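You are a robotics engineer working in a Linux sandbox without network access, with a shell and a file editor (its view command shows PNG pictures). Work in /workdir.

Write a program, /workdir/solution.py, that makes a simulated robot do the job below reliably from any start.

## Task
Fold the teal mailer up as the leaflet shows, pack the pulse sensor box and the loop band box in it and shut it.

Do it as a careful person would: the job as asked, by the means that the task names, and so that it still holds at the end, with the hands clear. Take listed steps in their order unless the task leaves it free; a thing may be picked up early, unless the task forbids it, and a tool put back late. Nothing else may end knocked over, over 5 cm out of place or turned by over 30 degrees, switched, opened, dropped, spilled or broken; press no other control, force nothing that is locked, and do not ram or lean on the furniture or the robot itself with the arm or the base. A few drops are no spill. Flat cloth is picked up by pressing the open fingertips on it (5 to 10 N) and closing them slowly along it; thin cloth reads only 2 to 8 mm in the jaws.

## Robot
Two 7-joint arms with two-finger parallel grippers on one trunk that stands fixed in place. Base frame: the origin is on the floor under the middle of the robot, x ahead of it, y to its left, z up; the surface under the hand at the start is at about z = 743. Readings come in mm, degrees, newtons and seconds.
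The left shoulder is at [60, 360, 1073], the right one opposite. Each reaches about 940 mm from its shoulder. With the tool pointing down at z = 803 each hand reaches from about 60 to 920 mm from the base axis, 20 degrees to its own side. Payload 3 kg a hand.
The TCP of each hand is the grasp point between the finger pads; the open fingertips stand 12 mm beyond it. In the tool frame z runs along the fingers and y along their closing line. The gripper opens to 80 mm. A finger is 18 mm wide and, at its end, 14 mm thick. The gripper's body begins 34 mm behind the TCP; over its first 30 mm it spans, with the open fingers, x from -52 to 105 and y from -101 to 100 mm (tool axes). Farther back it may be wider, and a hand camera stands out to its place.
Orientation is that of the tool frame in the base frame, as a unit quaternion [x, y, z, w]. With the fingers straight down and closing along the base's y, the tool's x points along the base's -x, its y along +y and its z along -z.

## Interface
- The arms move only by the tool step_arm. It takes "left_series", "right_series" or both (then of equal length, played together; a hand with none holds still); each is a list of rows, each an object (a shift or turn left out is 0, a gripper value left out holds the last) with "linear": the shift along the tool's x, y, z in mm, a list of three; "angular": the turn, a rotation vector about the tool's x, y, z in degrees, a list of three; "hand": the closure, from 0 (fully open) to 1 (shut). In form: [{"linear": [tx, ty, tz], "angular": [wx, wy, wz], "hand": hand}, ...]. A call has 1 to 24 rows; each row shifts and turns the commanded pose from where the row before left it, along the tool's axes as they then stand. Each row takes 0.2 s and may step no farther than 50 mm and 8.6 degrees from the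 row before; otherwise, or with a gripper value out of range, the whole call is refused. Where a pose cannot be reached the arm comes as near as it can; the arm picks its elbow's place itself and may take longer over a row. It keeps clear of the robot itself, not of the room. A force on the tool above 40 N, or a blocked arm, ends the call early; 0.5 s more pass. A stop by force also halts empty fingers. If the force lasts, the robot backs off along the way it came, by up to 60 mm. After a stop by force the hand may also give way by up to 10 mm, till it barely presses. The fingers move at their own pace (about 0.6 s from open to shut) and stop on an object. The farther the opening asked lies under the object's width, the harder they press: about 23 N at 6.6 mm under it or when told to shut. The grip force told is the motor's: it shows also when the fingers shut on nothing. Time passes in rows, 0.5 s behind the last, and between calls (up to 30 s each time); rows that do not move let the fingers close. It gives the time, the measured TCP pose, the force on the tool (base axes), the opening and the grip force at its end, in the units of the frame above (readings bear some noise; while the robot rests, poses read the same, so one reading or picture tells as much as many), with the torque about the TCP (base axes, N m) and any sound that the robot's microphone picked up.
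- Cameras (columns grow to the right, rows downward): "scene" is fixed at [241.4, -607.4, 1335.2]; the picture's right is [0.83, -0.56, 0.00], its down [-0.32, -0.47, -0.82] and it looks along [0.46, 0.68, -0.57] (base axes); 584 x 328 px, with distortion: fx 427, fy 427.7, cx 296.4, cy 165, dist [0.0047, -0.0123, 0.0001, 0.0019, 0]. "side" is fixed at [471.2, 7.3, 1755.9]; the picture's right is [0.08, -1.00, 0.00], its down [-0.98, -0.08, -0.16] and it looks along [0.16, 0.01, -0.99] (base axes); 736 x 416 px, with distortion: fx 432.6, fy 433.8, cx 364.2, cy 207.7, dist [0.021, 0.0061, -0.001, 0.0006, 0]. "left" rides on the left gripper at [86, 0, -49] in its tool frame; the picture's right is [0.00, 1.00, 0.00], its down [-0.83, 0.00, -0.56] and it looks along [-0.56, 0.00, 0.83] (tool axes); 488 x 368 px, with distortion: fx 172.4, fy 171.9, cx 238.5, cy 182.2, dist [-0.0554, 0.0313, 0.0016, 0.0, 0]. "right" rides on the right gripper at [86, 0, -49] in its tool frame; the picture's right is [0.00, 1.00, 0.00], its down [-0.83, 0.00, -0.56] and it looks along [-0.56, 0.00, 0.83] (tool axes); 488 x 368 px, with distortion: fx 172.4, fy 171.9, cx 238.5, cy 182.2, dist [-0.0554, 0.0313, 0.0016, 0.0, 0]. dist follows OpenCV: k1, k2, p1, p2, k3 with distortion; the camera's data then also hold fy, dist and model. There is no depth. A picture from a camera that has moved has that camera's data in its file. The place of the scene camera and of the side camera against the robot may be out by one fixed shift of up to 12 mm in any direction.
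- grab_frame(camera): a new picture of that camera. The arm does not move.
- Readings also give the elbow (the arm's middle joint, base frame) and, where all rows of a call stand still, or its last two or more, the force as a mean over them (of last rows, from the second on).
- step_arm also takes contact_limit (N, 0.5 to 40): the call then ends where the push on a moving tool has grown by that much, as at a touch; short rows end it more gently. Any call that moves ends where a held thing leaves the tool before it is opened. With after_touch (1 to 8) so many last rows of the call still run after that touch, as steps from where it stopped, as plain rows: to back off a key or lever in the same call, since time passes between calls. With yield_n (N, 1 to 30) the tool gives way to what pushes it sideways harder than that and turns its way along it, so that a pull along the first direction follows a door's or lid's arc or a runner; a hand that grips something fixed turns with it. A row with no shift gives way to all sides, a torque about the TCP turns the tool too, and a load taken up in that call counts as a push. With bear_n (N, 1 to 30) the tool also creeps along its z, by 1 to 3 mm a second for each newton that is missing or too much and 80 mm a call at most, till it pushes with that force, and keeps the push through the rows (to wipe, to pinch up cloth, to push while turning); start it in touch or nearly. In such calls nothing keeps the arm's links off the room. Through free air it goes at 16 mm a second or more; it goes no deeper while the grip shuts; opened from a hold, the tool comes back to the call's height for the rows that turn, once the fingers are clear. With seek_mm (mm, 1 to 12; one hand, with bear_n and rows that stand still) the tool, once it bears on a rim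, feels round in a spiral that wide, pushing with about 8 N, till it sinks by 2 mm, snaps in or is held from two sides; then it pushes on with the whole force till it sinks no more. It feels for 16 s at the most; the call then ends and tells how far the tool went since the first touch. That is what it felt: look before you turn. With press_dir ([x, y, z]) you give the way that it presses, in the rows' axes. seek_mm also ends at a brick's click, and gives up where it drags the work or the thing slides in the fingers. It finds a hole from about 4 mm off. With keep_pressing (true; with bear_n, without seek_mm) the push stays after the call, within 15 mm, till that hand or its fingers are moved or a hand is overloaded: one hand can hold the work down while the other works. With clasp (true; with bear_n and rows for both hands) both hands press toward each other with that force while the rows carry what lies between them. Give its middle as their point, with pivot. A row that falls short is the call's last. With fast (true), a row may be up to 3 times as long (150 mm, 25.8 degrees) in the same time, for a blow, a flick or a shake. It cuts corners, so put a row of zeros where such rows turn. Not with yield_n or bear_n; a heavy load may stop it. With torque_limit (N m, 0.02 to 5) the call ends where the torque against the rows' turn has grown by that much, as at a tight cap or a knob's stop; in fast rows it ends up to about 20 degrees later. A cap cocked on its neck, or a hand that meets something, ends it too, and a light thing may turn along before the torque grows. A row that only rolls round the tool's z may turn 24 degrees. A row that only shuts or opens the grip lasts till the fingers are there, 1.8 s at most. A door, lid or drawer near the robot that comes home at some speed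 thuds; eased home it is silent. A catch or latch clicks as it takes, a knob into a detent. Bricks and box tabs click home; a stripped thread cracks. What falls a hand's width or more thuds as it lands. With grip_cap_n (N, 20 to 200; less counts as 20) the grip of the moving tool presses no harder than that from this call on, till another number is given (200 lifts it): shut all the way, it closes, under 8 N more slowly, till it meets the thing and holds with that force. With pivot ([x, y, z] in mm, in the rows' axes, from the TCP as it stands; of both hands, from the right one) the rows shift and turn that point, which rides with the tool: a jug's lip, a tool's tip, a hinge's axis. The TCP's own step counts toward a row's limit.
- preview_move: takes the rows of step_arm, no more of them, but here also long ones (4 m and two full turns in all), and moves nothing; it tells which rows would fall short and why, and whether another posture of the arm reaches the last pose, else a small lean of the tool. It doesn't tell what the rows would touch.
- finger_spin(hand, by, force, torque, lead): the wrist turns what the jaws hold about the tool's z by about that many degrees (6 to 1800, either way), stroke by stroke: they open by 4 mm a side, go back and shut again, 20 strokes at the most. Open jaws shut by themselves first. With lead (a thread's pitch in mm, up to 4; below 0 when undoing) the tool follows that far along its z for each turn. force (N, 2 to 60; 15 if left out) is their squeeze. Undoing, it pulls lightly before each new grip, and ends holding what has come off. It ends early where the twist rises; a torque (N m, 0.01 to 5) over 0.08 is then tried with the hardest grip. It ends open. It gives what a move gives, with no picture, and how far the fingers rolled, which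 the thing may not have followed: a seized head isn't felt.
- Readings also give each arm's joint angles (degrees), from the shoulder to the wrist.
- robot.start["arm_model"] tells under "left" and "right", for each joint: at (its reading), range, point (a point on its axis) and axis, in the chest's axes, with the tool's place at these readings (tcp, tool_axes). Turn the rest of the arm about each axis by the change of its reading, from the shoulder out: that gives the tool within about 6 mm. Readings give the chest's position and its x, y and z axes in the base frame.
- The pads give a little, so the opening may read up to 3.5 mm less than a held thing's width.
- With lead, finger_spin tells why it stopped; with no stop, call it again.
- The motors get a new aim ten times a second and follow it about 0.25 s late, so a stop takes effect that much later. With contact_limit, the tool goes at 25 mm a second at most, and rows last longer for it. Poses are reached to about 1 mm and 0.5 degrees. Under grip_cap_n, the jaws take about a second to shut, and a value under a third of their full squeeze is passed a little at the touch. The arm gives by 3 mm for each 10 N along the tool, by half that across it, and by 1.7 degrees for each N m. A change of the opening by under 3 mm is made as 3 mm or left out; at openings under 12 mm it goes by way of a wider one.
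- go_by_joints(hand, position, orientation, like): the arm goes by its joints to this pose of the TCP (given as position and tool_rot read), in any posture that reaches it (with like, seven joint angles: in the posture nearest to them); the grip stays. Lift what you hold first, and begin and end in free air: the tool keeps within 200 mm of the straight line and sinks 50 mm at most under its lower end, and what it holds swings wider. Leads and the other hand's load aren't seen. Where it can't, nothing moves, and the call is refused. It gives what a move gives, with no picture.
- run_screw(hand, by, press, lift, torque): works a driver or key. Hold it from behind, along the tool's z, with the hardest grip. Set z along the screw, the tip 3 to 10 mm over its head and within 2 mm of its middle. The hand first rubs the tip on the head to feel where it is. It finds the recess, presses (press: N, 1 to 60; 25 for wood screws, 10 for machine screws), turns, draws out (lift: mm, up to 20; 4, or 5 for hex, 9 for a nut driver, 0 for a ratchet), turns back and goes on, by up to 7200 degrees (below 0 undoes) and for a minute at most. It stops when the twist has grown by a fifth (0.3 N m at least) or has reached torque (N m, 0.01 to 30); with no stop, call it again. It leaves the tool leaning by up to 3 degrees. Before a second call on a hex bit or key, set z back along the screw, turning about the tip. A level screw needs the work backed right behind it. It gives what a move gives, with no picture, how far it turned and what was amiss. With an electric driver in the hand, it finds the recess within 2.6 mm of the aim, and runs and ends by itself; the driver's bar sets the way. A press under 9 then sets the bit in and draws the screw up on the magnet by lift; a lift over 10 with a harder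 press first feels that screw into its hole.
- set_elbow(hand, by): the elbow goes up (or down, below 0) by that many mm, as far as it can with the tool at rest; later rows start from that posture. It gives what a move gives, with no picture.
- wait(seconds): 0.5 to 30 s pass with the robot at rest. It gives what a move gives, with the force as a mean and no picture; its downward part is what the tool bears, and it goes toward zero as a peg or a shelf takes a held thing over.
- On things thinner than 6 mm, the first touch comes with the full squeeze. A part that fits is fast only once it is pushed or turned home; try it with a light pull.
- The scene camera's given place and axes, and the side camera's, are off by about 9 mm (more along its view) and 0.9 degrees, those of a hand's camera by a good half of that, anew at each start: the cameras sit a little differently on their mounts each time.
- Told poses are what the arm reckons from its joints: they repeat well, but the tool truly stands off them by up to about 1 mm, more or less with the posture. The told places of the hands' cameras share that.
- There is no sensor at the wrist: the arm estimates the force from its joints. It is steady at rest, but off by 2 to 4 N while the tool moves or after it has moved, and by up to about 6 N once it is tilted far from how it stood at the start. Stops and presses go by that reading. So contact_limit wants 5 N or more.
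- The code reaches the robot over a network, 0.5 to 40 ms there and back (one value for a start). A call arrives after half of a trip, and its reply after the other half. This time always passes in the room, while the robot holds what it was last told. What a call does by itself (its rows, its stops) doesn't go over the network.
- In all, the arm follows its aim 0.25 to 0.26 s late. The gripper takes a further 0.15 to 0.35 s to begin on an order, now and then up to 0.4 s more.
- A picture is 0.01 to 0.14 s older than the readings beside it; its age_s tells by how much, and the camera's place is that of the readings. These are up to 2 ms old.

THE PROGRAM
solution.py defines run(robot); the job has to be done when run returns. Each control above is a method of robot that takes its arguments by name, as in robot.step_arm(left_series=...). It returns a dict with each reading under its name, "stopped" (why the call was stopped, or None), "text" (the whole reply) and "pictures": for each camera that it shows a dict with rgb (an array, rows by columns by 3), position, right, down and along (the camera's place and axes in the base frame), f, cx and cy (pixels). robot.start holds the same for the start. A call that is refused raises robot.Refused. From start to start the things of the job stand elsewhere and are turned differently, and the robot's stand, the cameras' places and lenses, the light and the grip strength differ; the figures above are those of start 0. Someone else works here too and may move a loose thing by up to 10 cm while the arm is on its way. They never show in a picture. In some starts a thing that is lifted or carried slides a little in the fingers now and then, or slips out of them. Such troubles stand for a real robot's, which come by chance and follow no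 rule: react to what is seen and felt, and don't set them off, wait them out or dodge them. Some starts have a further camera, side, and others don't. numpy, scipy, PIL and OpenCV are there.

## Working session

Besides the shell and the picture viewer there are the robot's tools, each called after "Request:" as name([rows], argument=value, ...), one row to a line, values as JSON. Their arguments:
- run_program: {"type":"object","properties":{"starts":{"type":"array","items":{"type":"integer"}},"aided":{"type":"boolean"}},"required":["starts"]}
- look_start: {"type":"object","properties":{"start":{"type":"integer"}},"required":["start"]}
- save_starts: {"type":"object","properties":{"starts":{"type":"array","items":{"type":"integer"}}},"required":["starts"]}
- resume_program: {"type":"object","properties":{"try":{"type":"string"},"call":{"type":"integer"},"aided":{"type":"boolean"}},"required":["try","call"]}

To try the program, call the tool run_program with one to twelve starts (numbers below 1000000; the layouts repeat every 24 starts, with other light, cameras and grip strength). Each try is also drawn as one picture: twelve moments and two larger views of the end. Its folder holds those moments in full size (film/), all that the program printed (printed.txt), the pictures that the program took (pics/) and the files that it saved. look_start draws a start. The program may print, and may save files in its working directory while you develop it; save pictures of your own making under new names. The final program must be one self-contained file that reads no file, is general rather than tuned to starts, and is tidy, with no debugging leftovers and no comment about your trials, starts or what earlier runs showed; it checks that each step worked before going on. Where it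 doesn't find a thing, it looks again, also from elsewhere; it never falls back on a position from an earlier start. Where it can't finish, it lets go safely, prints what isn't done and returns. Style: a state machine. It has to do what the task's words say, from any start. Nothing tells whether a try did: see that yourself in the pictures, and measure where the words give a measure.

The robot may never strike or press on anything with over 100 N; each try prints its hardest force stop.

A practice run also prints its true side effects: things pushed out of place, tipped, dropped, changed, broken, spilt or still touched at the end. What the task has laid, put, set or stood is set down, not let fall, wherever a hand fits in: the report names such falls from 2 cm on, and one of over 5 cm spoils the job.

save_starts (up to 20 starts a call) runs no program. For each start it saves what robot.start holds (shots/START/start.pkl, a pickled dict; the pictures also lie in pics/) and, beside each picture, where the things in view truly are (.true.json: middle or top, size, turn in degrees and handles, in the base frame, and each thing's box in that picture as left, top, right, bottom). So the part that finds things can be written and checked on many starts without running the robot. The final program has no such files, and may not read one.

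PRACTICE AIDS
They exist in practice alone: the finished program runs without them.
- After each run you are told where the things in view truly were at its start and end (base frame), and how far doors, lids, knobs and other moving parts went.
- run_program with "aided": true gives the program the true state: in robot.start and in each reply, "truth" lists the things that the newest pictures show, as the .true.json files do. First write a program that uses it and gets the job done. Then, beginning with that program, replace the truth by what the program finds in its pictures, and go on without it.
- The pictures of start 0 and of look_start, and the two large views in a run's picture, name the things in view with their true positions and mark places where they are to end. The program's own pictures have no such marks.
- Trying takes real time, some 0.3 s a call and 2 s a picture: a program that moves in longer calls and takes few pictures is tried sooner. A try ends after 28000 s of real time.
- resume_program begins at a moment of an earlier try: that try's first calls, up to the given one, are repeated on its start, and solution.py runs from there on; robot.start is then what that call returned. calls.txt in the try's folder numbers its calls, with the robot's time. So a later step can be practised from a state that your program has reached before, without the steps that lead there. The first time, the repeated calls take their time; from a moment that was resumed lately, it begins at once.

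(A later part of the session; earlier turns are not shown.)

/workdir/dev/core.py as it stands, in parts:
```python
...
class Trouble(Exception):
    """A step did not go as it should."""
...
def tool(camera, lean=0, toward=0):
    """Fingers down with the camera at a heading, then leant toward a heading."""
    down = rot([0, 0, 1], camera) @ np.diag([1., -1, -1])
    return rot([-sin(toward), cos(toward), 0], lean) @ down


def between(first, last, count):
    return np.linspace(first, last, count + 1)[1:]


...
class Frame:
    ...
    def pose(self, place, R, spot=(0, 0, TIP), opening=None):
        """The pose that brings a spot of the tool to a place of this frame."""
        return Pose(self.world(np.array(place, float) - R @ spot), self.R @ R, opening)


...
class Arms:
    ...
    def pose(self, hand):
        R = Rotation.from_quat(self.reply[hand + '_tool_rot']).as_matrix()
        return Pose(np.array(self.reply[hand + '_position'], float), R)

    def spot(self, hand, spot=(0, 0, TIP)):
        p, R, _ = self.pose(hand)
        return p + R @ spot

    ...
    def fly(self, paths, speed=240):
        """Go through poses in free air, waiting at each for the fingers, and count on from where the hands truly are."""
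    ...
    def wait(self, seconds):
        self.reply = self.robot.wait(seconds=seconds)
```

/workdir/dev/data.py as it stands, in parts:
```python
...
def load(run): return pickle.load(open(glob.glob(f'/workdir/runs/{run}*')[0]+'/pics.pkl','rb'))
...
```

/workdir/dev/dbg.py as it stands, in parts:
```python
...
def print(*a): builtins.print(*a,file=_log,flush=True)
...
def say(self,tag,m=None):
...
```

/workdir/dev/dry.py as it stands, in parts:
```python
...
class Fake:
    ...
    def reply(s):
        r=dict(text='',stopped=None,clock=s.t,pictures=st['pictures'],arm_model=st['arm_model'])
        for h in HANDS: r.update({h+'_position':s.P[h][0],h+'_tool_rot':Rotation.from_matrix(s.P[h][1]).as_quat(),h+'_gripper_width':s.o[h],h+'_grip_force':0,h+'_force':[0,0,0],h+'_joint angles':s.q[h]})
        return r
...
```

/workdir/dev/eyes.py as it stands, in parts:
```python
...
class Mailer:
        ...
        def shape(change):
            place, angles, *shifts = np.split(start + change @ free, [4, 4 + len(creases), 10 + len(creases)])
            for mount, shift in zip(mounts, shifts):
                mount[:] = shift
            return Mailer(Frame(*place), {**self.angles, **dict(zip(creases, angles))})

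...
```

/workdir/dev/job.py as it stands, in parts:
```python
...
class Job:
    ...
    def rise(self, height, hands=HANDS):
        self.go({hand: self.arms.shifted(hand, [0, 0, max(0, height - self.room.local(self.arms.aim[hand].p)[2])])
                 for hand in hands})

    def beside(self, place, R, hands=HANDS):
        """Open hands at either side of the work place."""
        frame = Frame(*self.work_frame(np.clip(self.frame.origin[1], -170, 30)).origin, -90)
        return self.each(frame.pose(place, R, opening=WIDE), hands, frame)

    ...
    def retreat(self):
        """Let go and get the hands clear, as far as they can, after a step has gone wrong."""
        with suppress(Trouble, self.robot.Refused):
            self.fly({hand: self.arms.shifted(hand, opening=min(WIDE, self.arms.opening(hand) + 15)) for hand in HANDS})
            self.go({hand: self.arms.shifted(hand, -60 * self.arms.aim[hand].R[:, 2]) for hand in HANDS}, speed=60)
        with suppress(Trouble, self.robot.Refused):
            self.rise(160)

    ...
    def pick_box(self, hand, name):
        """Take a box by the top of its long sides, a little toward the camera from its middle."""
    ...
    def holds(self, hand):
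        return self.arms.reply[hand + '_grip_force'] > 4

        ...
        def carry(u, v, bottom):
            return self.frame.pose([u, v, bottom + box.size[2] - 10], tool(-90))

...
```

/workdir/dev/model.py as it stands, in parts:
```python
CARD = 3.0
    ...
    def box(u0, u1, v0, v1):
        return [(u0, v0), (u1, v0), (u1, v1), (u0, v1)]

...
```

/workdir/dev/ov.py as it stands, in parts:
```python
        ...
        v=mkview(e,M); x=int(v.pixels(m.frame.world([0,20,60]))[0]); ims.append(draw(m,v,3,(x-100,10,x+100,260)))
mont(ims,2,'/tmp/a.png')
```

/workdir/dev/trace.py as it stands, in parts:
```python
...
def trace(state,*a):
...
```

```bash
cd /workdir && dev/rep core.py <<'E'
    def grip(self, hand, opening):
=====
    def unwind(self, hand):
        """Bring an elbow that has drifted sideways back over its shoulder, with the hand in its place."""
        if abs(self.reply[hand + '_joint angles'][2]) > 20:
            with suppress(self.robot.Refused):
                self.reply = self.robot.go_by_joints(hand=hand, position=self.reply[hand + '_position'],
                                                     orientation=self.reply[hand + '_tool_rot'], like=EASY_POSTURE)
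                self.aim[hand] = self.pose(hand)

    def grip(self, hand, opening):
#####
WIDE = 80.0
=====
WIDE = 80.0
EASY_POSTURE = [0, 0, 0, 140, 37, 40, 0]
E
dev/rep job.py <<'E'
        self.fly(self.beside([260, -40, 130], tool(-120, 20, 0), hands))
=====
        self.fly(self.beside([260, -40, 130], tool(-120, 20, 0), hands))
        for hand in hands:
            self.arms.unwind(hand)
#####
between(30, 80, 5)]}, speed=100)
=====
between(30, 80, 5)]}, speed=50)
#####
        self.arms.wait(5)
        self.rise(110)
=====
        self.arms.wait(5)
        self.rise(150)
#####
        self.pick_box(hand, name)
        for path, speed in (([carry(side * 250, -25, 18)], 200),
                            ([carry(side * 225, -25, 77), carry(u, -25, 77), carry(u, -5, 72)], 200),
                            ([carry(u, -3, max(CARD + 1, 29.5 - box.size[2]))], 60)):
            if not self.holds(hand):
                raise Trouble(f'the {name} is not in the hand')
            self.fly({hand: path}, speed)
=====
        self.pick_box(hand, name)
        try:
            for path, speed in (([carry(side * 250, -25, 18)], 200),
                                ([carry(side * 225, -25, 77), carry(u, -25, 77), carry(u, -5, 72)], 200),
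                                ([carry(u, -3, max(CARD + 1, 29.5 - box.size[2]))], 60)):
                if not self.holds(hand):
                    raise Trouble(f'the {name} is not in the hand')
                self.say(f'carry {(self.robot.T[name]["centre"] - self.arms.spot(hand)) @ self.arms.pose(hand).R // 1} {self.robot.T[name]["tilt"]}' if self.robot.T else 'carry')
                self.fly({hand: path}, speed)
        except Trouble:
            if self.holds(hand):
                self.rise(77 + box.size[2], [hand])
                self.fly({hand: [carry(side * 280, 10, bottom) for bottom in (77, 1)]}, 100)
            raise
#####
            print('Not done:', 
=====
            job.retreat()
            print('Not done:', 
E
cat > dev/tr.py <<'E'
import pickle,sys,glob,numpy as np,itertools
for f in sorted(glob.glob(f'/workdir/runs/{sys.argv[1]}*/trace.pkl')):
    T=pickle.load(open(f,'rb')); o=[]
    for h in('left','right'):
        for s,g in itertools.groupby([t for t in T if t[2]==h and t[0]>1],lambda t:t[1]):
            g=list(g); t=max(g,key=lambda t:abs(t[4][1]))
            if abs(t[4][1])>float(sys.argv[2]): o.append(f'{h[0]} {s}@{t[0]} y{abs(t[4][1]):.0f} x{t[4][0]:.0f}')
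            lim=np.array([[-164.0, 164.0], [-99.0, 99.0], [-164.0, 164.0], [6.0, 174.0], [-164.0, 164.0], [-33.0, 179.0], [-209.0, 119.0]]); q=np.array([t[3] for t in g]); d=np.minimum(q-lim[:,0],lim[:,1]-q)
            if d.min()<12: k,j=np.unravel_index(d.argmin(),d.shape); o.append(f'{h[0]} {s}@{g[k][0]} q{j+1}={q[k,j]:.0f}')
    print(f.split('/')[-2],'; '.join(o))
E
dev/mk
```

```text
(no output)
```

Request:
run_program(starts=[28,31,33,42], aided=true)

```text
start 28: the program ran to its end; ended at 863 s after 359 calls; force stops 0; side effects: none; picture: runs/068_start28/film.png
truly, at the start (base frame, mm): teal mailer middle [632.0, 12.0, 749.0], turned -169.0 degrees; pulse sensor box middle [602.0, 292.0, 757.0], turned 21.0 degrees; teal mailer inside top [633.0, 8.0, 751.0], turned -169.0 degrees; loop band box middle [477.0, -303.0, 756.0], turned 57.0 degrees; teal mailer front wall middle [615.0, 97.0, 749.0], turned to 0.0 degrees (shut 90.0, open 0.0); teal mailer left front ear middle [733.0, 120.0, 749.0], turned to -0.0 degrees (shut 90.0, open 0.0); teal mailer right lid wing middle [559.0, -179.0, 749.0], turned to 0.0 degrees (shut 90.0, open 0.0); teal mailer right front ear middle [498.0, 73.0, 749.0], turned to -0.0 degrees (shut 90.0, open 0.0); teal mailer tuck flap middle [682.0, -237.0, 749.0], turned to -0.0 degrees (shut 90.0, open 0.0); teal mailer lid middle [666.0, -157.0, 749.0], turned to -0.0 degrees (shut 90.0, open 0.0); teal mailer right back ear middle [531.0, -95.0, 749.0], turned to 0.0 degrees (shut 90.0, open 0.0); teal mailer back wall middle [649.0, -73.0, 749.0], turned to -0.0 degrees (shut 90.0, open 0.0); teal mailer left outer wall middle [759.0, 37.0, 749.0], turned to -0.0 degrees (shut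 90.0, open 0.0); teal mailer right outer wall middle [506.0, -13.0, 749.0], turned to -0.0 degrees (shut 90.0, open 0.0); teal mailer left wall top middle [792.0, 44.0, 749.0], turned to 0.0 degrees (shut 90.0, open 0.0); teal mailer right wall top middle [473.0, -20.0, 749.0], turned to -0.0 degrees (shut 90.0, open 0.0)
truly, at the end (base frame, mm): teal mailer middle [522.0, -70.0, 749.0], turned -97.0 degrees; pulse sensor box middle [529.0, -35.0, 760.0], turned -8.0 degrees; teal mailer inside top [526.0, -71.0, 751.0], turned -97.0 degrees; loop band box middle [523.0, -106.0, 759.0], turned -7.0 degrees; teal mailer right wall top middle [510.0, -165.0, 811.0], turned to 88.1 degrees (shut 90.0, open 0.0); teal mailer right front ear middle [479.0, -161.0, 779.0], turned to 89.5 degrees (shut 90.0, open 0.0); teal mailer left front ear middle [502.0, 28.0, 779.0], turned to 89.5 degrees (shut 90.0, open 0.0); teal mailer left wall top middle [533.0, 24.0, 810.0], turned to 88.9 degrees (shut 90.0, open 0.0); teal mailer right outer wall middle [510.0, -168.0, 780.0], turned to 89.5 degrees (shut 90.0, open 0.0); teal mailer right inner wall middle [511.0, -161.0, 781.0], turned to 91.2 degrees (shut 90.0, open 0.0); teal mailer right lid wing middle [513.0, -151.0, 786.0], turned to 103.1 degrees (shut 90.0, open 0.0); teal mailer left outer wall middle [534.0, 28.0, 780.0], turned to 89.5 degrees (shut 90.0, open 0.0); teal mailer right back ear middle [541.0, -168.0, 778.0], turned to 89.5 degrees (shut 90.0, open 0.0); teal mailer left inner wall middle [533.0, 21.0, 781.0], turned to 90.4 degrees (shut 90.0, open 0.0); teal mailer left lid wing middle [533.0, 12.0, 786.0], turned to 100.7 degrees (shut 90.0, open 0.0); teal mailer left back ear middle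 [564.0, 21.0, 778.0], turned to 89.5 degrees (shut 90.0, open 0.0)
truly, parts that move: teal mailer front wall turns from 90 (shut) to 0 (open) degrees: 0 at the start, -3.8 to 151.3 on the way, 89.3 at the end; teal mailer left front ear turns from 90 (shut) to 0 (open) degrees: -0 at the start, -40.8 to 142.6 on the way, 89.5 at the end; teal mailer right lid wing turns from 90 (shut) to 0 (open) degrees: 0 at the start, 0 to 171.9 on the way, 103.1 at the end; teal mailer right front ear turns from 90 (shut) to 0 (open) degrees: -0 at the start, -40.8 to 144.8 on the way, 89.5 at the end; teal mailer tuck flap turns from 90 (shut) to 0 (open) degrees: -0 at the start, -0 to 106.4 on the way, 88.1 at the end; teal mailer lid turns from 90 (shut) to 0 (open) degrees: -0 at the start, -3 to 91.5 on the way, 91.5 at the end; teal mailer right back ear turns from 90 (shut) to 0 (open) degrees: 0 at the start, -47.4 to 142.1 on the way, 89.5 at the end; teal mailer back wall turns from 90 (shut) to 0 (open) degrees: -0 at the start, -1 to 152.8 on the way, 90.9 at the end

start 31: the program ran to its end; ended at 859 s after 361 calls; force stops 0; side effects: none; picture: runs/068_start31/film.png
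truly, at the start (base frame, mm): teal mailer middle [657.0, 140.0, 750.0], turned -40.0 degrees; pulse sensor box middle [625.0, 448.0, 758.0], turned 25.0 degrees; teal mailer inside top [659.0, 144.0, 752.0], turned -40.0 degrees; loop band box middle [651.0, -141.0, 757.0], turned 116.0 degrees; teal mailer right front ear middle [694.0, -2.0, 750.0], turned to -0.0 degrees (shut 90.0, open 0.0); teal mailer front wall middle [601.0, 74.0, 750.0], turned to 0.0 degrees (shut 90.0, open 0.0); teal mailer left front ear middle [510.0, 151.0, 750.0], turned to -0.0 degrees (shut 90.0, open 0.0); teal mailer right outer wall middle [756.0, 58.0, 750.0], turned to -0.0 degrees (shut 90.0, open 0.0); teal mailer right wall top middle [782.0, 37.0, 750.0], turned to 0.0 degrees (shut 90.0, open 0.0); teal mailer right inner wall middle [808.0, 15.0, 750.0], turned to 0.0 degrees (shut 90.0, open 0.0)
truly, at the end (base frame, mm): teal mailer middle [546.0, -32.0, 750.0], turned -88.0 degrees; pulse sensor box middle [548.0, 5.0, 761.0], turned 2.0 degrees; teal mailer inside top [550.0, -32.0, 752.0], turned -88.0 degrees; loop band box middle [551.0, -67.0, 760.0], turned -178.0 degrees; teal mailer left wall top middle [542.0, 63.0, 811.0], turned to 89.0 degrees (shut 90.0, open 0.0); teal mailer right wall top middle [550.0, -127.0, 811.0], turned to 89.3 degrees (shut 90.0, open 0.0); teal mailer left front ear middle [510.0, 61.0, 780.0], turned to 89.5 degrees (shut 90.0, open 0.0); teal mailer right front ear middle [518.0, -129.0, 780.0], turned to 89.5 degrees (shut 90.0, open 0.0); teal mailer left outer wall middle [542.0, 66.0, 781.0], turned to 89.5 degrees (shut 90.0, open 0.0); teal mailer right outer wall middle [550.0, -131.0, 781.0], turned to 89.5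 degrees (shut 90.0, open 0.0); teal mailer left inner wall middle [542.0, 59.0, 781.0], turned to 90.4 degrees (shut 90.0, open 0.0); teal mailer left lid wing middle [543.0, 50.0, 787.0], turned to 101.8 degrees (shut 90.0, open 0.0); teal mailer right inner wall middle [550.0, -124.0, 781.0], turned to 90.0 degrees (shut 90.0, open 0.0); teal mailer right lid wing middle [550.0, -114.0, 787.0], turned to 103.0 degrees (shut 90.0, open 0.0); teal mailer left back ear middle [573.0, 64.0, 779.0], turned to 89.5 degrees (shut 90.0, open 0.0); teal mailer right back ear middle [581.0, -126.0, 779.0], turned to 89.5 degrees (shut 90.0, open 0.0)
truly, parts that move: teal mailer right front ear turns from 90 (shut) to 0 (open) degrees: -0 at the start, -48.6 to 146.2 on the way, 89.5 at the end; teal mailer front wall turns from 90 (shut) to 0 (open) degrees: 0 at the start, -5.7 to 153.4 on the way, 89.3 at the end; teal mailer left front ear turns from 90 (shut) to 0 (open) degrees: -0 at the start, -48.6 to 143.8 on the way, 89.5 at the end; teal mailer right outer wall turns from 90 (shut) to 0 (open) degrees: -0 at the start, -2.1 to 90.4 on the way, 89.5 at the end; teal mailer right wall top turns from 90 (shut) to 0 (open) degrees: 0 at the start, -0.1 to 90.6 on the way, 89.3 at the end; teal mailer right inner wall turns from 90 (shut) to 0 (open) degrees: 0 at the start, 0 to 105.1 on the way, 90 at the end; teal mailer back wall turns from 90 (shut) to 0 (open) degrees: -0 at the start, -2.2 to 151 on the way, 91 at the end; teal mailer lid turns from 90 (shut) to 0 (open) degrees: -0 at the start, -1.2 to 91.4 on the way, 91.4 at the end

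start 33: the program ran to its end; ended at 883 s after 384 calls; force stops 0; side effects: none; picture: runs/068_start33/film.png
truly, at the start (base frame, mm): teal mailer middle [577.0, 28.0, 746.0], turned -53.0 degrees; pulse sensor box middle [680.0, 380.0, 754.0], turned 101.0 degrees; teal mailer inside top [580.0, 31.0, 748.0], turned -53.0 degrees; loop band box middle [616.0, -253.0, 753.0], turned 117.0 degrees; teal mailer left back ear middle [573.0, 176.0, 746.0], turned to 0.0 degrees (shut 90.0, open 0.0); teal mailer left inner wall middle [459.0, 185.0, 746.0], turned to 0.0 degrees (shut 90.0, open 0.0); teal mailer left wall top middle [479.0, 159.0, 746.0], turned to 0.0 degrees (shut 90.0, open 0.0); teal mailer left outer wall middle [499.0, 132.0, 746.0], turned to -0.0 degrees (shut 90.0, open 0.0); teal mailer right front ear middle [580.0, -119.0, 746.0], turned to -0.0 degrees (shut 90.0, open 0.0); teal mailer left lid wing middle [650.0, 220.0, 746.0], turned to 0.0 degrees (shut 90.0, open 0.0); teal mailer front wall middle [508.0, -24.0, 746.0], turned to 0.0 degrees (shut 90.0, open 0.0); teal mailer right outer wall middle [654.0, -75.0, 746.0], turned to -0.0 degrees (shut 90.0, open 0.0); teal mailer left front ear middle [436.0, 73.0, 746.0], turned to -0.0 degrees (shut 90.0, open 0.0); teal mailer right wall top middle [675.0, -102.0, 746.0], turned to 0.0 degrees (shut 90.0, open 0.0); teal mailer back wall middle [647.0, 81.0, 746.0], turned to -0.0 degrees (shut 90.0, open 0.0); teal mailer right inner wall middle [695.0, -128.0, 746.0], turned to 0.0 degrees (shut 90.0, open 0.0)
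truly, at the end (base frame, mm): teal mailer middle [535.0, -68.0, 746.0], turned -85.0 degrees; pulse sensor box middle [535.0, -33.0, 757.0], turned -175.0 degrees; loop band box middle [539.0, -102.0, 756.0], turned -174.0 degrees; teal mailer left wall top middle [526.0, 27.0, 808.0], turned to 88.3 degrees (shut 90.0, open 0.0); teal mailer right wall top middle [543.0, -163.0, 808.0], turned to 87.9 degrees (shut 90.0, open 0.0); teal mailer left front ear middle [494.0, 24.0, 776.0], turned to 89.5 degrees (shut 90.0, open 0.0); teal mailer right front ear middle [511.0, -165.0, 776.0], turned to 89.5 degrees (shut 90.0, open 0.0); teal mailer left outer wall middle [526.0, 30.0, 777.0], turned to 89.5 degrees (shut 90.0, open 0.0); teal mailer left inner wall middle [527.0, 23.0, 778.0], turned to 91.0 degrees (shut 90.0, open 0.0); teal mailer right outer wall middle [543.0, -166.0, 777.0], turned to 89.5 degrees (shut 90.0, open 0.0); teal mailer left lid wing middle [528.0, 14.0, 783.0], turned to 102.2 degrees (shut 90.0, open 0.0); teal mailer right inner wall middle [543.0, -159.0, 778.0], turned to 91.5 degrees (shut 90.0, open 0.0); teal mailer right lid wing middle [543.0, -150.0, 783.0], turned to 102.2 degrees (shut 90.0, open 0.0); teal mailer left back ear middle [557.0, 30.0, 775.0], turned to 89.5 degrees (shut 90.0, open 0.0); teal mailer right back ear middle [574.0, -160.0, 775.0], turned to 89.5 degrees (shut 90.0, open 0.0); teal mailer front wall middle [478.0, -73.0, 777.0], turned to 89.3 degrees (shut 90.0, open 0.0)
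truly, parts that move: teal mailer left back ear turns from 90 (shut) to 0 (open) degrees: 0 at the start, -54.8 to 144.1 on the way, 89.5 at the end; teal mailer left inner wall turns from 90 (shut) to 0 (open) degrees: 0 at the start, 0 to 106.7 on the way, 91 at the end; teal mailer left wall top turns from 90 (shut) to 0 (open) degrees: 0 at the start, -0.3 to 90.9 on the way, 88.3 at the end; teal mailer left outer wall turns from 90 (shut) to 0 (open) degrees: -0 at the start, -2.1 to 90.4 on the way, 89.5 at the end; teal mailer right front ear turns from 90 (shut) to 0 (open) degrees: -0 at the start, -52.7 to 145.5 on the way, 89.5 at the end; teal mailer left lid wing turns from 90 (shut) to 0 (open) degrees: 0 at the start, 0 to 170.3 on the way, 102.2 at the end; teal mailer front wall turns from 90 (shut) to 0 (open) degrees: 0 at the start, -4.9 to 154.6 on the way, 89.3 at the end; teal mailer right outer wall turns from 90 (shut) to 0 (open) degrees: -0 at the start, -2.1 to 90.4 on the way, 89.5 at the end

start 42: the program ran to its end; ended at 870 s after 365 calls; force stops 0; side effects: none; picture: runs/068_start42/film.png
truly, at the start (base frame, mm): teal mailer middle [595.0, 47.0, 744.0], turned -69.0 degrees; pulse sensor box middle [749.0, 393.0, 751.0], turned -70.0 degrees; teal mailer inside top [599.0, 48.0, 745.0], turned -69.0 degrees; loop band box middle [685.0, -249.0, 751.0], turned -127.0 degrees; teal mailer right inner wall middle [666.0, -136.0, 744.0], turned to 0.0 degrees (shut 90.0, open 0.0); teal mailer right wall top middle [654.0, -105.0, 744.0], turned to 0.0 degrees (shut 90.0, open 0.0); teal mailer left inner wall middle [524.0, 230.0, 744.0], turned to 0.0 degrees (shut 90.0, open 0.0); teal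 mailer left back ear middle [631.0, 190.0, 744.0], turned to 0.0 degrees (shut 90.0, open 0.0); teal mailer left wall top middle [536.0, 199.0, 744.0], turned to 0.0 degrees (shut 90.0, open 0.0); teal mailer right outer wall middle [642.0, -73.0, 744.0], turned to -0.0 degrees (shut 90.0, open 0.0); teal mailer left lid wing middle [717.0, 212.0, 744.0], turned to 0.0 degrees (shut 90.0, open 0.0); teal mailer left outer wall middle [548.0, 167.0, 744.0], turned to -0.0 degrees (shut 90.0, open 0.0); teal mailer right front ear middle [559.0, -96.0, 744.0], turned to -0.0 degrees (shut 90.0, open 0.0); teal mailer right back ear middle [718.0, -34.0, 744.0], turned to 0.0 degrees (shut 90.0, open 0.0); teal mailer left front ear middle [472.0, 127.0, 744.0], turned to -0.0 degrees (shut 90.0, open 0.0); teal mailer back wall middle [676.0, 78.0, 744.0], turned to -0.0 degrees (shut 90.0, open 0.0)
truly, at the end (base frame, mm): teal mailer middle [540.0, -66.0, 744.0], turned -85.0 degrees; pulse sensor box middle [543.0, -31.0, 754.0], turned 5.0 degrees; teal mailer inside top [544.0, -66.0, 745.0], turned -85.0 degrees; loop band box middle [548.0, -103.0, 754.0], turned -176.0 degrees; teal mailer left wall top middle [533.0, 28.0, 805.0], turned to 88.4 degrees (shut 90.0, open 0.0); teal mailer left front ear middle [501.0, 26.0, 773.0], turned to 89.5 degrees (shut 90.0, open 0.0); teal mailer right wall top middle [548.0, -161.0, 805.0], turned to 89.3 degrees (shut 90.0, open 0.0); teal mailer right front ear middle [516.0, -164.0, 773.0], turned to 89.5 degrees (shut 90.0, open 0.0); teal mailer left outer wall middle [532.0, 32.0, 775.0], turned to 89.5 degrees (shut 90.0, open 0.0); teal mailer left inner wall middle [533.0, 25.0, 775.0], turned to 91.0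 degrees (shut 90.0, open 0.0); teal mailer left lid wing middle [535.0, 16.0, 781.0], turned to 101.5 degrees (shut 90.0, open 0.0); teal mailer right outer wall middle [548.0, -165.0, 775.0], turned to 89.5 degrees (shut 90.0, open 0.0); teal mailer right inner wall middle [548.0, -158.0, 775.0], turned to 90.0 degrees (shut 90.0, open 0.0); teal mailer right lid wing middle [548.0, -149.0, 781.0], turned to 101.4 degrees (shut 90.0, open 0.0); teal mailer left back ear middle [564.0, 31.0, 773.0], turned to 89.5 degrees (shut 90.0, open 0.0); teal mailer right back ear middle [579.0, -159.0, 773.0], turned to 89.5 degrees (shut 90.0, open 0.0)
truly, parts that move: teal mailer right inner wall turns from 90 (shut) to 0 (open) degrees: 0 at the start, 0 to 104.7 on the way, 90 at the end; teal mailer right wall top turns from 90 (shut) to 0 (open) degrees: 0 at the start, -0.1 to 90.4 on the way, 89.3 at the end; teal mailer left inner wall turns from 90 (shut) to 0 (open) degrees: 0 at the start, 0 to 105.4 on the way, 91 at the end; teal mailer left back ear turns from 90 (shut) to 0 (open) degrees: 0 at the start, -42.1 to 141.2 on the way, 89.5 at the end; teal mailer left wall top turns from 90 (shut) to 0 (open) degrees: 0 at the start, -0.2 to 97.4 on the way, 88.4 at the end; teal mailer right outer wall turns from 90 (shut) to 0 (open) degrees: -0 at the start, -2.1 to 90.4 on the way, 89.5 at the end; teal mailer left lid wing turns from 90 (shut) to 0 (open) degrees: 0 at the start, 0 to 170.3 on the way, 101.5 at the end; teal mailer left outer wall turns from 90 (shut) to 0 (open) degrees: -0 at the start, -2.2 to 90.4 on the way, 89.5 at the end
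```

```bash
cd /workdir; dev/sumlog; python3 dev/tr.py 068 420; grep -h carry runs/068*/log.txt | cut -c1-40 | tr '\n' ' '
```

```text
# 068_start28 clear_spacex3 arrangex3 | agree>=0.51 err [-0.6 -1.3] max [1.8 4.1 0.7]
   The mailer is folded, packed and shut.
# 068_start31 clear_spacex3 arrangex4 | agree>=0.66 err [-0.5 -0.2] max [1.3 2.1 0.5]
   The mailer is folded, packed and shut.
# 068_start33 clear_spacex3 arrangex3 packx4 | agree>=0.65 err [ 0.4 -0.1] max [1.2 2.1 0.7]
   279 =TROUBLE | F90 B89 lf90 lb90 lo90 lt89 li90 rf90 rb90 ro90 rt89 ri91
     in pack:raise Trouble(f'the {name} is not in the hand') [ 55.  25. -27. 141.  34.  19.   3.] [  0.   8. -18. 151.  72.  80.  21.]
   Trouble with packing the boxes: the pulse sensor box is not in the hand
   The mailer is folded, packed and shut.
# 068_start42 clear_spacex3 arrangex4 | agree>=0.62 err [0.6 0.1] max [1.8 1.3 0.5]
   The mailer is folded, packed and shut.
068_start28 r raise_back@72 y433 x321; r raise_front@90 y471 x127; r bend_ears@159 y431 x298
068_start31 l clear_space@23 y432 x260
068_start33 
068_start42 
273 carry [-6. -1. -2.] 0 llag -1.2,0.1, 274 carry [-6. -1. -2.] 0 lgrip 49.0/14N 275 carry [-6. -1. -2.] 1 lgrip 49.0/14N 294 carry [-7. -2. -3.] 0 rgrip 47.0/14N 295 carry [-9. -1. -3.] 1 rgrip 47.0/14N 296 carry [-9. -1. -4.] 0 rgrip 47.0/15N 279 carry [-6. -1. -1.] 0 lgrip 48.5/20N 280 carry [-6. -1. -2.] 0 lgrip 48.5/19N 281 carry [-6.  0. -2.] 0 lgrip 48.5/19N 300 carry [-7. -1. -3.] 0 rlag 0.1,0.1,- 301 carry [-7. -1. -1.] 2 rgrip 46.5/20N 302 carry [-8. -1. -1.] 2 rgrip 46.5/20N 277 carry [-6.  0. -3.] 0 lgrip 49.1/10N 303 carry [-7. -1. -3.] 0 lgrip 49.1/10N 304 carry [-7.  0. -2.] 0 lgrip 49.1/10N 305 carry [-7.  0. -2.] 0 lgrip 49.1/10N 324 carry [-5.  0. -4.] 0 rlag 0.6,-0.3, 325 carry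 [-6.  1. -3.] 1 rgrip 47.1/9N  326 carry [-5.  0. -4.] 1 llag 0.6,0.9,0 282 carry [-7.  0. -2.] 0 lgrip 48.8/16N 283 carry [-7.  0. -1.] 0 lgrip 48.8/16N 284 carry [-7.  0. -1.] 1 lgrip 48.8/16N 303 carry [-7. -1. -2.] 1 rgrip 46.8/16N 304 carry [-7. -1. -3.] 0 rgrip 46.8/16N 305 carry [-7. -1. -2.] 1 rgrip 46.8/16N 
```

```bash
cd /workdir && mkdir -p bak/dev_068 && cp dev/{core,model,eyes,job,dbg}.py bak/dev_068/ && python3 - <<'E'
s=open('dev/mk').read()
s=s.replace("compile(src,'s','exec')","if a==['final']: src=''.join(l for l in src.splitlines(True) if not l.strip().startswith('self.say(')).rstrip()+'\\n'\ncompile(src,'s','exec')")
open('dev/mk','w').write(s)
import cv2
a=cv2.imread('shots/0/pics/000_scene.png')[10:235,355:584]; b=cv2.imread('runs/068_start42/film/'+sorted(__import__('os').listdir('runs/068_start42/film'))[-1])
a=cv2.resize(a,None,fx=3,fy=3,interpolation=cv2.INTER_CUBIC); b=cv2.resize(b,None,fx=a.shape[0]/b.shape[0],fy=a.shape[0]/b.shape[0]); b=b[:,b.shape[1]//5:b.shape[1]*4//5]
cv2.imwrite('/tmp/a.png',cv2.hconcat([a,b]))
E
```

```text
(no output)
```

View /tmp/a.png

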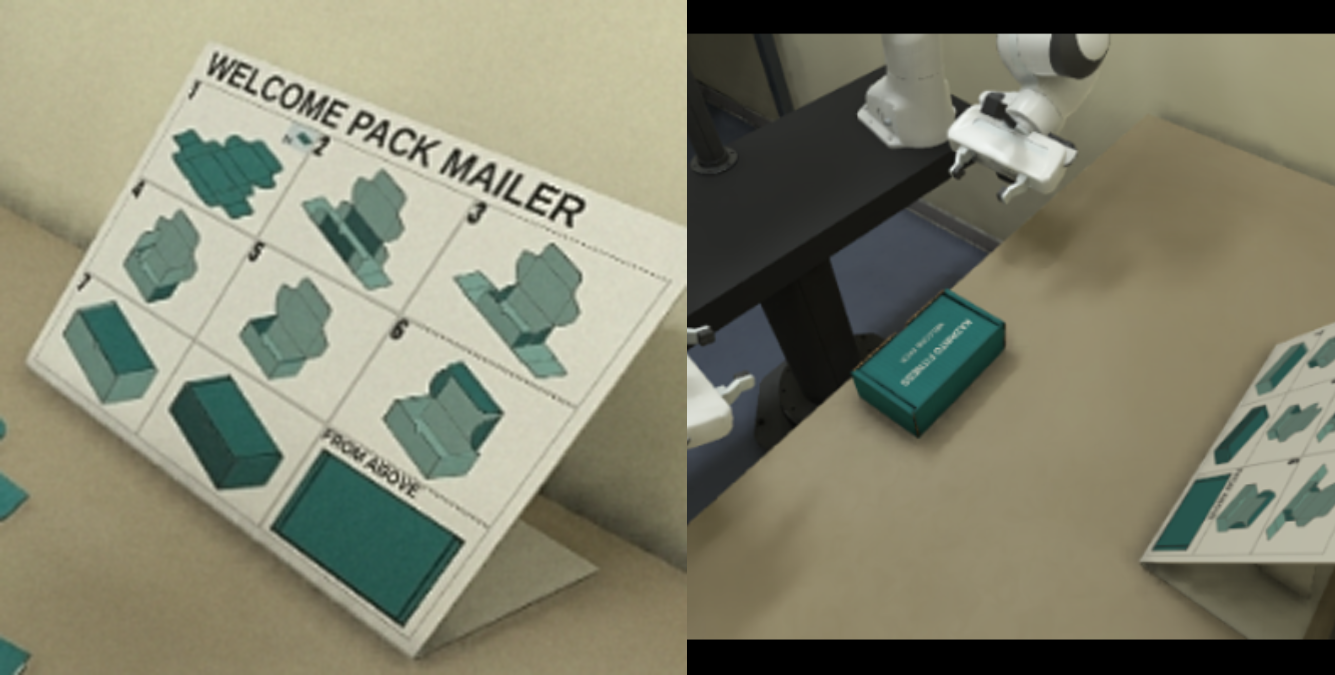

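Request:
run_program(starts=[75,77,78,80,82,83,85,86,87,88,89,93], aided=true)

```text
start 75: the program ran to its end; ended at 833 s after 340 calls; force stops 0; side effects: none; picture: runs/069_start75/film.png
truly, at the start (base frame, mm): teal mailer middle [576.0, 43.0, 733.0], turned -98.0 degrees; pulse sensor box middle [730.0, 322.0, 741.0], turned -10.0 degrees; teal mailer inside top [580.0, 42.0, 735.0], turned -98.0 degrees; loop band box middle [712.0, -381.0, 740.0], turned -139.0 degrees; teal mailer right inner wall middle [548.0, -151.0, 733.0], turned to 0.0 degrees (shut 90.0, open 0.0); teal mailer right wall top middle [553.0, -119.0, 733.0], turned to 0.0 degrees (shut 90.0, open 0.0); teal mailer right outer wall middle [558.0, -85.0, 733.0], turned to -0.0 degrees (shut 90.0, open 0.0); teal mailer right front ear middle [474.0, -64.0, 733.0], turned to -0.0 degrees (shut 90.0, open 0.0); teal mailer left inner wall middle [605.0, 237.0, 733.0], turned to 0.0 degrees (shut 90.0, open 0.0); teal mailer left wall top middle [600.0, 204.0, 733.0], turned to 0.0 degrees (shut 90.0, open 0.0); teal mailer right back ear middle [644.0, -88.0, 733.0], turned to 0.0 degrees (shut 90.0, open 0.0); teal mailer left outer wall middle [595.0, 170.0, 733.0], turned to -0.0 degrees (shut 90.0, open 0.0); teal mailer left front ear middle [509.0, 174.0, 733.0], turned to -0.0 degrees (shut 90.0, open 0.0); teal mailer left back ear middle [678.0, 149.0, 733.0], turned to 0.0 degrees (shut 90.0, open 0.0); teal mailer front wall middle [491.0, 55.0, 733.0], turned to 0.0 degrees (shut 90.0, open 0.0); teal mailer right lid wing middle [732.0, -91.0, 733.0], turned to 0.0 degrees (shut 90.0, open 0.0)
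truly, at the end (base frame, mm): teal mailer middle [549.0, -58.0, 733.0], turned -85.0 degrees; pulse sensor box middle [550.0, -24.0, 744.0], turned 5.0 degrees; teal mailer inside top [553.0, -58.0, 735.0], turned -85.0 degrees; loop band box middle [559.0, -93.0, 743.0], turned -175.0 degrees; teal mailer left wall top middle [540.0, 37.0, 794.0], turned to 88.6 degrees (shut 90.0, open 0.0); teal mailer left front ear middle [508.0, 34.0, 763.0], turned to 89.5 degrees (shut 90.0, open 0.0); teal mailer right wall top middle [558.0, -153.0, 794.0], turned to 89.3 degrees (shut 90.0, open 0.0); teal mailer right front ear middle [526.0, -156.0, 763.0], turned to 89.5 degrees (shut 90.0, open 0.0); teal mailer left outer wall middle [540.0, 40.0, 764.0], turned to 89.5 degrees (shut 90.0, open 0.0); teal mailer left inner wall middle [541.0, 33.0, 764.0], turned to 90.7 degrees (shut 90.0, open 0.0); teal mailer left lid wing middle [542.0, 25.0, 770.0], turned to 100.7 degrees (shut 90.0, open 0.0); teal mailer right outer wall middle [558.0, -156.0, 764.0], turned to 89.5 degrees (shut 90.0, open 0.0); teal mailer right inner wall middle [558.0, -149.0, 764.0], turned to 90.0 degrees (shut 90.0, open 0.0); teal mailer right lid wing middle [557.0, -140.0, 770.0], turned to 100.7 degrees (shut 90.0, open 0.0); teal mailer left back ear middle [571.0, 40.0, 762.0], turned to 89.5 degrees (shut 90.0, open 0.0); teal mailer right back ear middle [589.0, -150.0, 762.0], turned to 89.5 degrees (shut 90.0, open 0.0)
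truly, parts that move: teal mailer right inner wall turns from 90 (shut) to 0 (open) degrees: 0 at the start, 0 to 105.8 on the way, 90 at the end; teal mailer right wall top turns from 90 (shut) to 0 (open) degrees: 0 at the start, -0.1 to 90.4 on the way, 89.3 at the end; teal mailer right outer wall turns from 90 (shut) to 0 (open) degrees: -0 at the start, -2.1 to 90.4 on the way, 89.5 at the end; teal mailer right front ear turns from 90 (shut) to 0 (open) degrees: -0 at the start, -43.5 to 145.7 on the way, 89.5 at the end; teal mailer left inner wall turns from 90 (shut) to 0 (open) degrees: 0 at the start, 0 to 104.3 on the way, 90.7 at the end; teal mailer left wall top turns from 90 (shut) to 0 (open) degrees: 0 at the start, -0.2 to 89.5 on the way, 88.6 at the end; teal mailer right back ear turns from 90 (shut) to 0 (open) degrees: 0 at the start, -42.6 to 142.8 on the way, 89.5 at the end; teal mailer left outer wall turns from 90 (shut) to 0 (open) degrees: -0 at the start, -2.1 to 90.4 on the way, 89.5 at the end

start 77: the program ran to its end; ended at 887 s after 375 calls; force stops 2, the hardest at 40 N; side effects: none; picture: runs/069_start77/film.png
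truly, at the start (base frame, mm): teal mailer middle [583.0, 68.0, 735.0], turned -68.0 degrees; pulse sensor box middle [666.0, 312.0, 743.0], turned -150.0 degrees; teal mailer inside top [586.0, 70.0, 737.0], turned -68.0 degrees; loop band box middle [699.0, -267.0, 742.0], turned 103.0 degrees; teal mailer left inner wall middle [508.0, 249.0, 735.0], turned to 0.0 degrees (shut 90.0, open 0.0); teal mailer left wall top middle [520.0, 219.0, 735.0], turned to 0.0 degrees (shut 90.0, open 0.0); teal mailer left front ear middle [458.0, 146.0, 735.0], turned to -0.0 degrees (shut 90.0, open 0.0); teal mailer left outer wall middle [533.0, 187.0, 735.0], turned to -0.0 degrees (shut 90.0, open 0.0); teal mailer left back ear middle [616.0, 212.0, 735.0], turned to 0.0 degrees (shut 90.0, open 0.0); teal mailer right front ear middle [549.0, -76.0, 735.0], turned to -0.0 degrees (shut 90.0, open 0.0); teal mailer front wall middle [503.0, 35.0, 735.0], turned to 0.0 degrees (shut 90.0, open 0.0); teal mailer right inner wall middle [658.0, -113.0, 735.0], turned to 0.0 degrees (shut 90.0, open 0.0); teal mailer right wall top middle [645.0, -82.0, 735.0], turned to 0.0 degrees (shut 90.0, open 0.0); teal mailer right outer wall middle [632.0, -51.0, 735.0], turned to -0.0 degrees (shut 90.0, open 0.0); teal mailer left lid wing middle [701.0, 235.0, 735.0], turned to 0.0 degrees (shut 90.0, open 0.0); teal mailer back wall middle [663.0, 101.0, 735.0], turned to -0.0 degrees (shut 90.0, open 0.0)
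truly, at the end (base frame, mm): teal mailer middle [544.0, -70.0, 735.0], turned -90.0 degrees; pulse sensor box middle [548.0, -35.0, 746.0], turned 180.0 degrees; loop band box middle [549.0, -105.0, 745.0], turned 180.0 degrees; teal mailer right wall top middle [543.0, -165.0, 797.0], turned to 88.8 degrees (shut 90.0, open 0.0); teal mailer left wall top middle [544.0, 26.0, 797.0], turned to 88.3 degrees (shut 90.0, open 0.0); teal mailer right front ear middle [512.0, -165.0, 765.0], turned to 89.5 degrees (shut 90.0, open 0.0); teal mailer left front ear middle [512.0, 26.0, 765.0], turned to 89.5 degrees (shut 90.0, open 0.0); teal mailer right outer wall middle [543.0, -168.0, 766.0], turned to 89.5 degrees (shut 90.0, open 0.0); teal mailer left outer wall middle [544.0, 29.0, 766.0], turned to 89.5 degrees (shut 90.0, open 0.0); teal mailer right inner wall middle [543.0, -161.0, 767.0], turned to 90.5 degrees (shut 90.0, open 0.0); teal mailer left inner wall middle [544.0, 22.0, 767.0], turned to 91.0 degrees (shut 90.0, open 0.0); teal mailer right lid wing middle [544.0, -151.0, 772.0], turned to 103.3 degrees (shut 90.0, open 0.0); teal mailer left lid wing middle [545.0, 13.0, 772.0], turned to 100.4 degrees (shut 90.0, open 0.0); teal mailer right back ear middle [574.0, -165.0, 764.0], turned to 89.5 degrees (shut 90.0, open 0.0); teal mailer left back ear middle [575.0, 25.0, 764.0], turned to 89.5 degrees (shut 90.0, open 0.0); teal mailer front wall middle [487.0, -69.0, 766.0], turned to 89.3 degrees (shut 90.0, open 0.0)
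truly, parts that move: teal mailer left inner wall turns from 90 (shut) to 0 (open) degrees: 0 at the start, 0 to 104.8 on the way, 91 at the end; teal mailer left wall top turns from 90 (shut) to 0 (open) degrees: 0 at the start, -0.2 to 94 on the way, 88.3 at the end; teal mailer left front ear turns from 90 (shut) to 0 (open) degrees: -0 at the start, -50.2 to 143.5 on the way, 89.5 at the end; teal mailer left outer wall turns from 90 (shut) to 0 (open) degrees: -0 at the start, -2.2 to 90.4 on the way, 89.5 at the end; teal mailer left back ear turns from 90 (shut) to 0 (open) degrees: 0 at the start, -45.3 to 141.8 on the way, 89.5 at the end; teal mailer right front ear turns from 90 (shut) to 0 (open) degrees: -0 at the start, -50.2 to 147.2 on the way, 89.5 at the end; teal mailer front wall turns from 90 (shut) to 0 (open) degrees: 0 at the start, -5.4 to 153.9 on the way, 89.3 at the end; teal mailer right inner wall turns from 90 (shut) to 0 (open) degrees: 0 at the start, 0 to 108.6 on the way, 90.5 at the end

start 78: the program ran to its end; ended at 861 s after 365 calls; force stops 0; side effects: none; picture: runs/069_start78/film.png
truly, at the start (base frame, mm): teal mailer middle [609.0, -23.0, 738.0], turned -121.0 degrees; pulse sensor box middle [713.0, 236.0, 746.0], turned -155.0 degrees; teal mailer inside top [612.0, -25.0, 740.0], turned -121.0 degrees; loop band box middle [668.0, -309.0, 745.0], turned 39.0 degrees; teal mailer left front ear middle [598.0, 124.0, 738.0], turned to -0.0 degrees (shut 90.0, open 0.0); teal mailer left wall top middle [693.0, 116.0, 738.0], turned to 0.0 degrees (shut 90.0, open 0.0); teal mailer front wall middle [534.0, 22.0, 738.0], turned to 0.0 degrees (shut 90.0, open 0.0); teal mailer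 left outer wall middle [676.0, 87.0, 738.0], turned to -0.0 degrees (shut 90.0, open 0.0); teal mailer left inner wall middle [710.0, 145.0, 738.0], turned to 0.0 degrees (shut 90.0, open 0.0); teal mailer right inner wall middle [507.0, -191.0, 738.0], turned to 0.0 degrees (shut 90.0, open 0.0); teal mailer right wall top middle [524.0, -162.0, 738.0], turned to 0.0 degrees (shut 90.0, open 0.0); teal mailer right outer wall middle [542.0, -133.0, 738.0], turned to -0.0 degrees (shut 90.0, open 0.0); teal mailer right back ear middle [619.0, -170.0, 738.0], turned to 0.0 degrees (shut 90.0, open 0.0); teal mailer right front ear middle [473.0, -81.0, 738.0], turned to -0.0 degrees (shut 90.0, open 0.0); teal mailer left back ear middle [744.0, 35.0, 738.0], turned to 0.0 degrees (shut 90.0, open 0.0); teal mailer right lid wing middle [700.0, -206.0, 738.0], turned to 0.0 degrees (shut 90.0, open 0.0)
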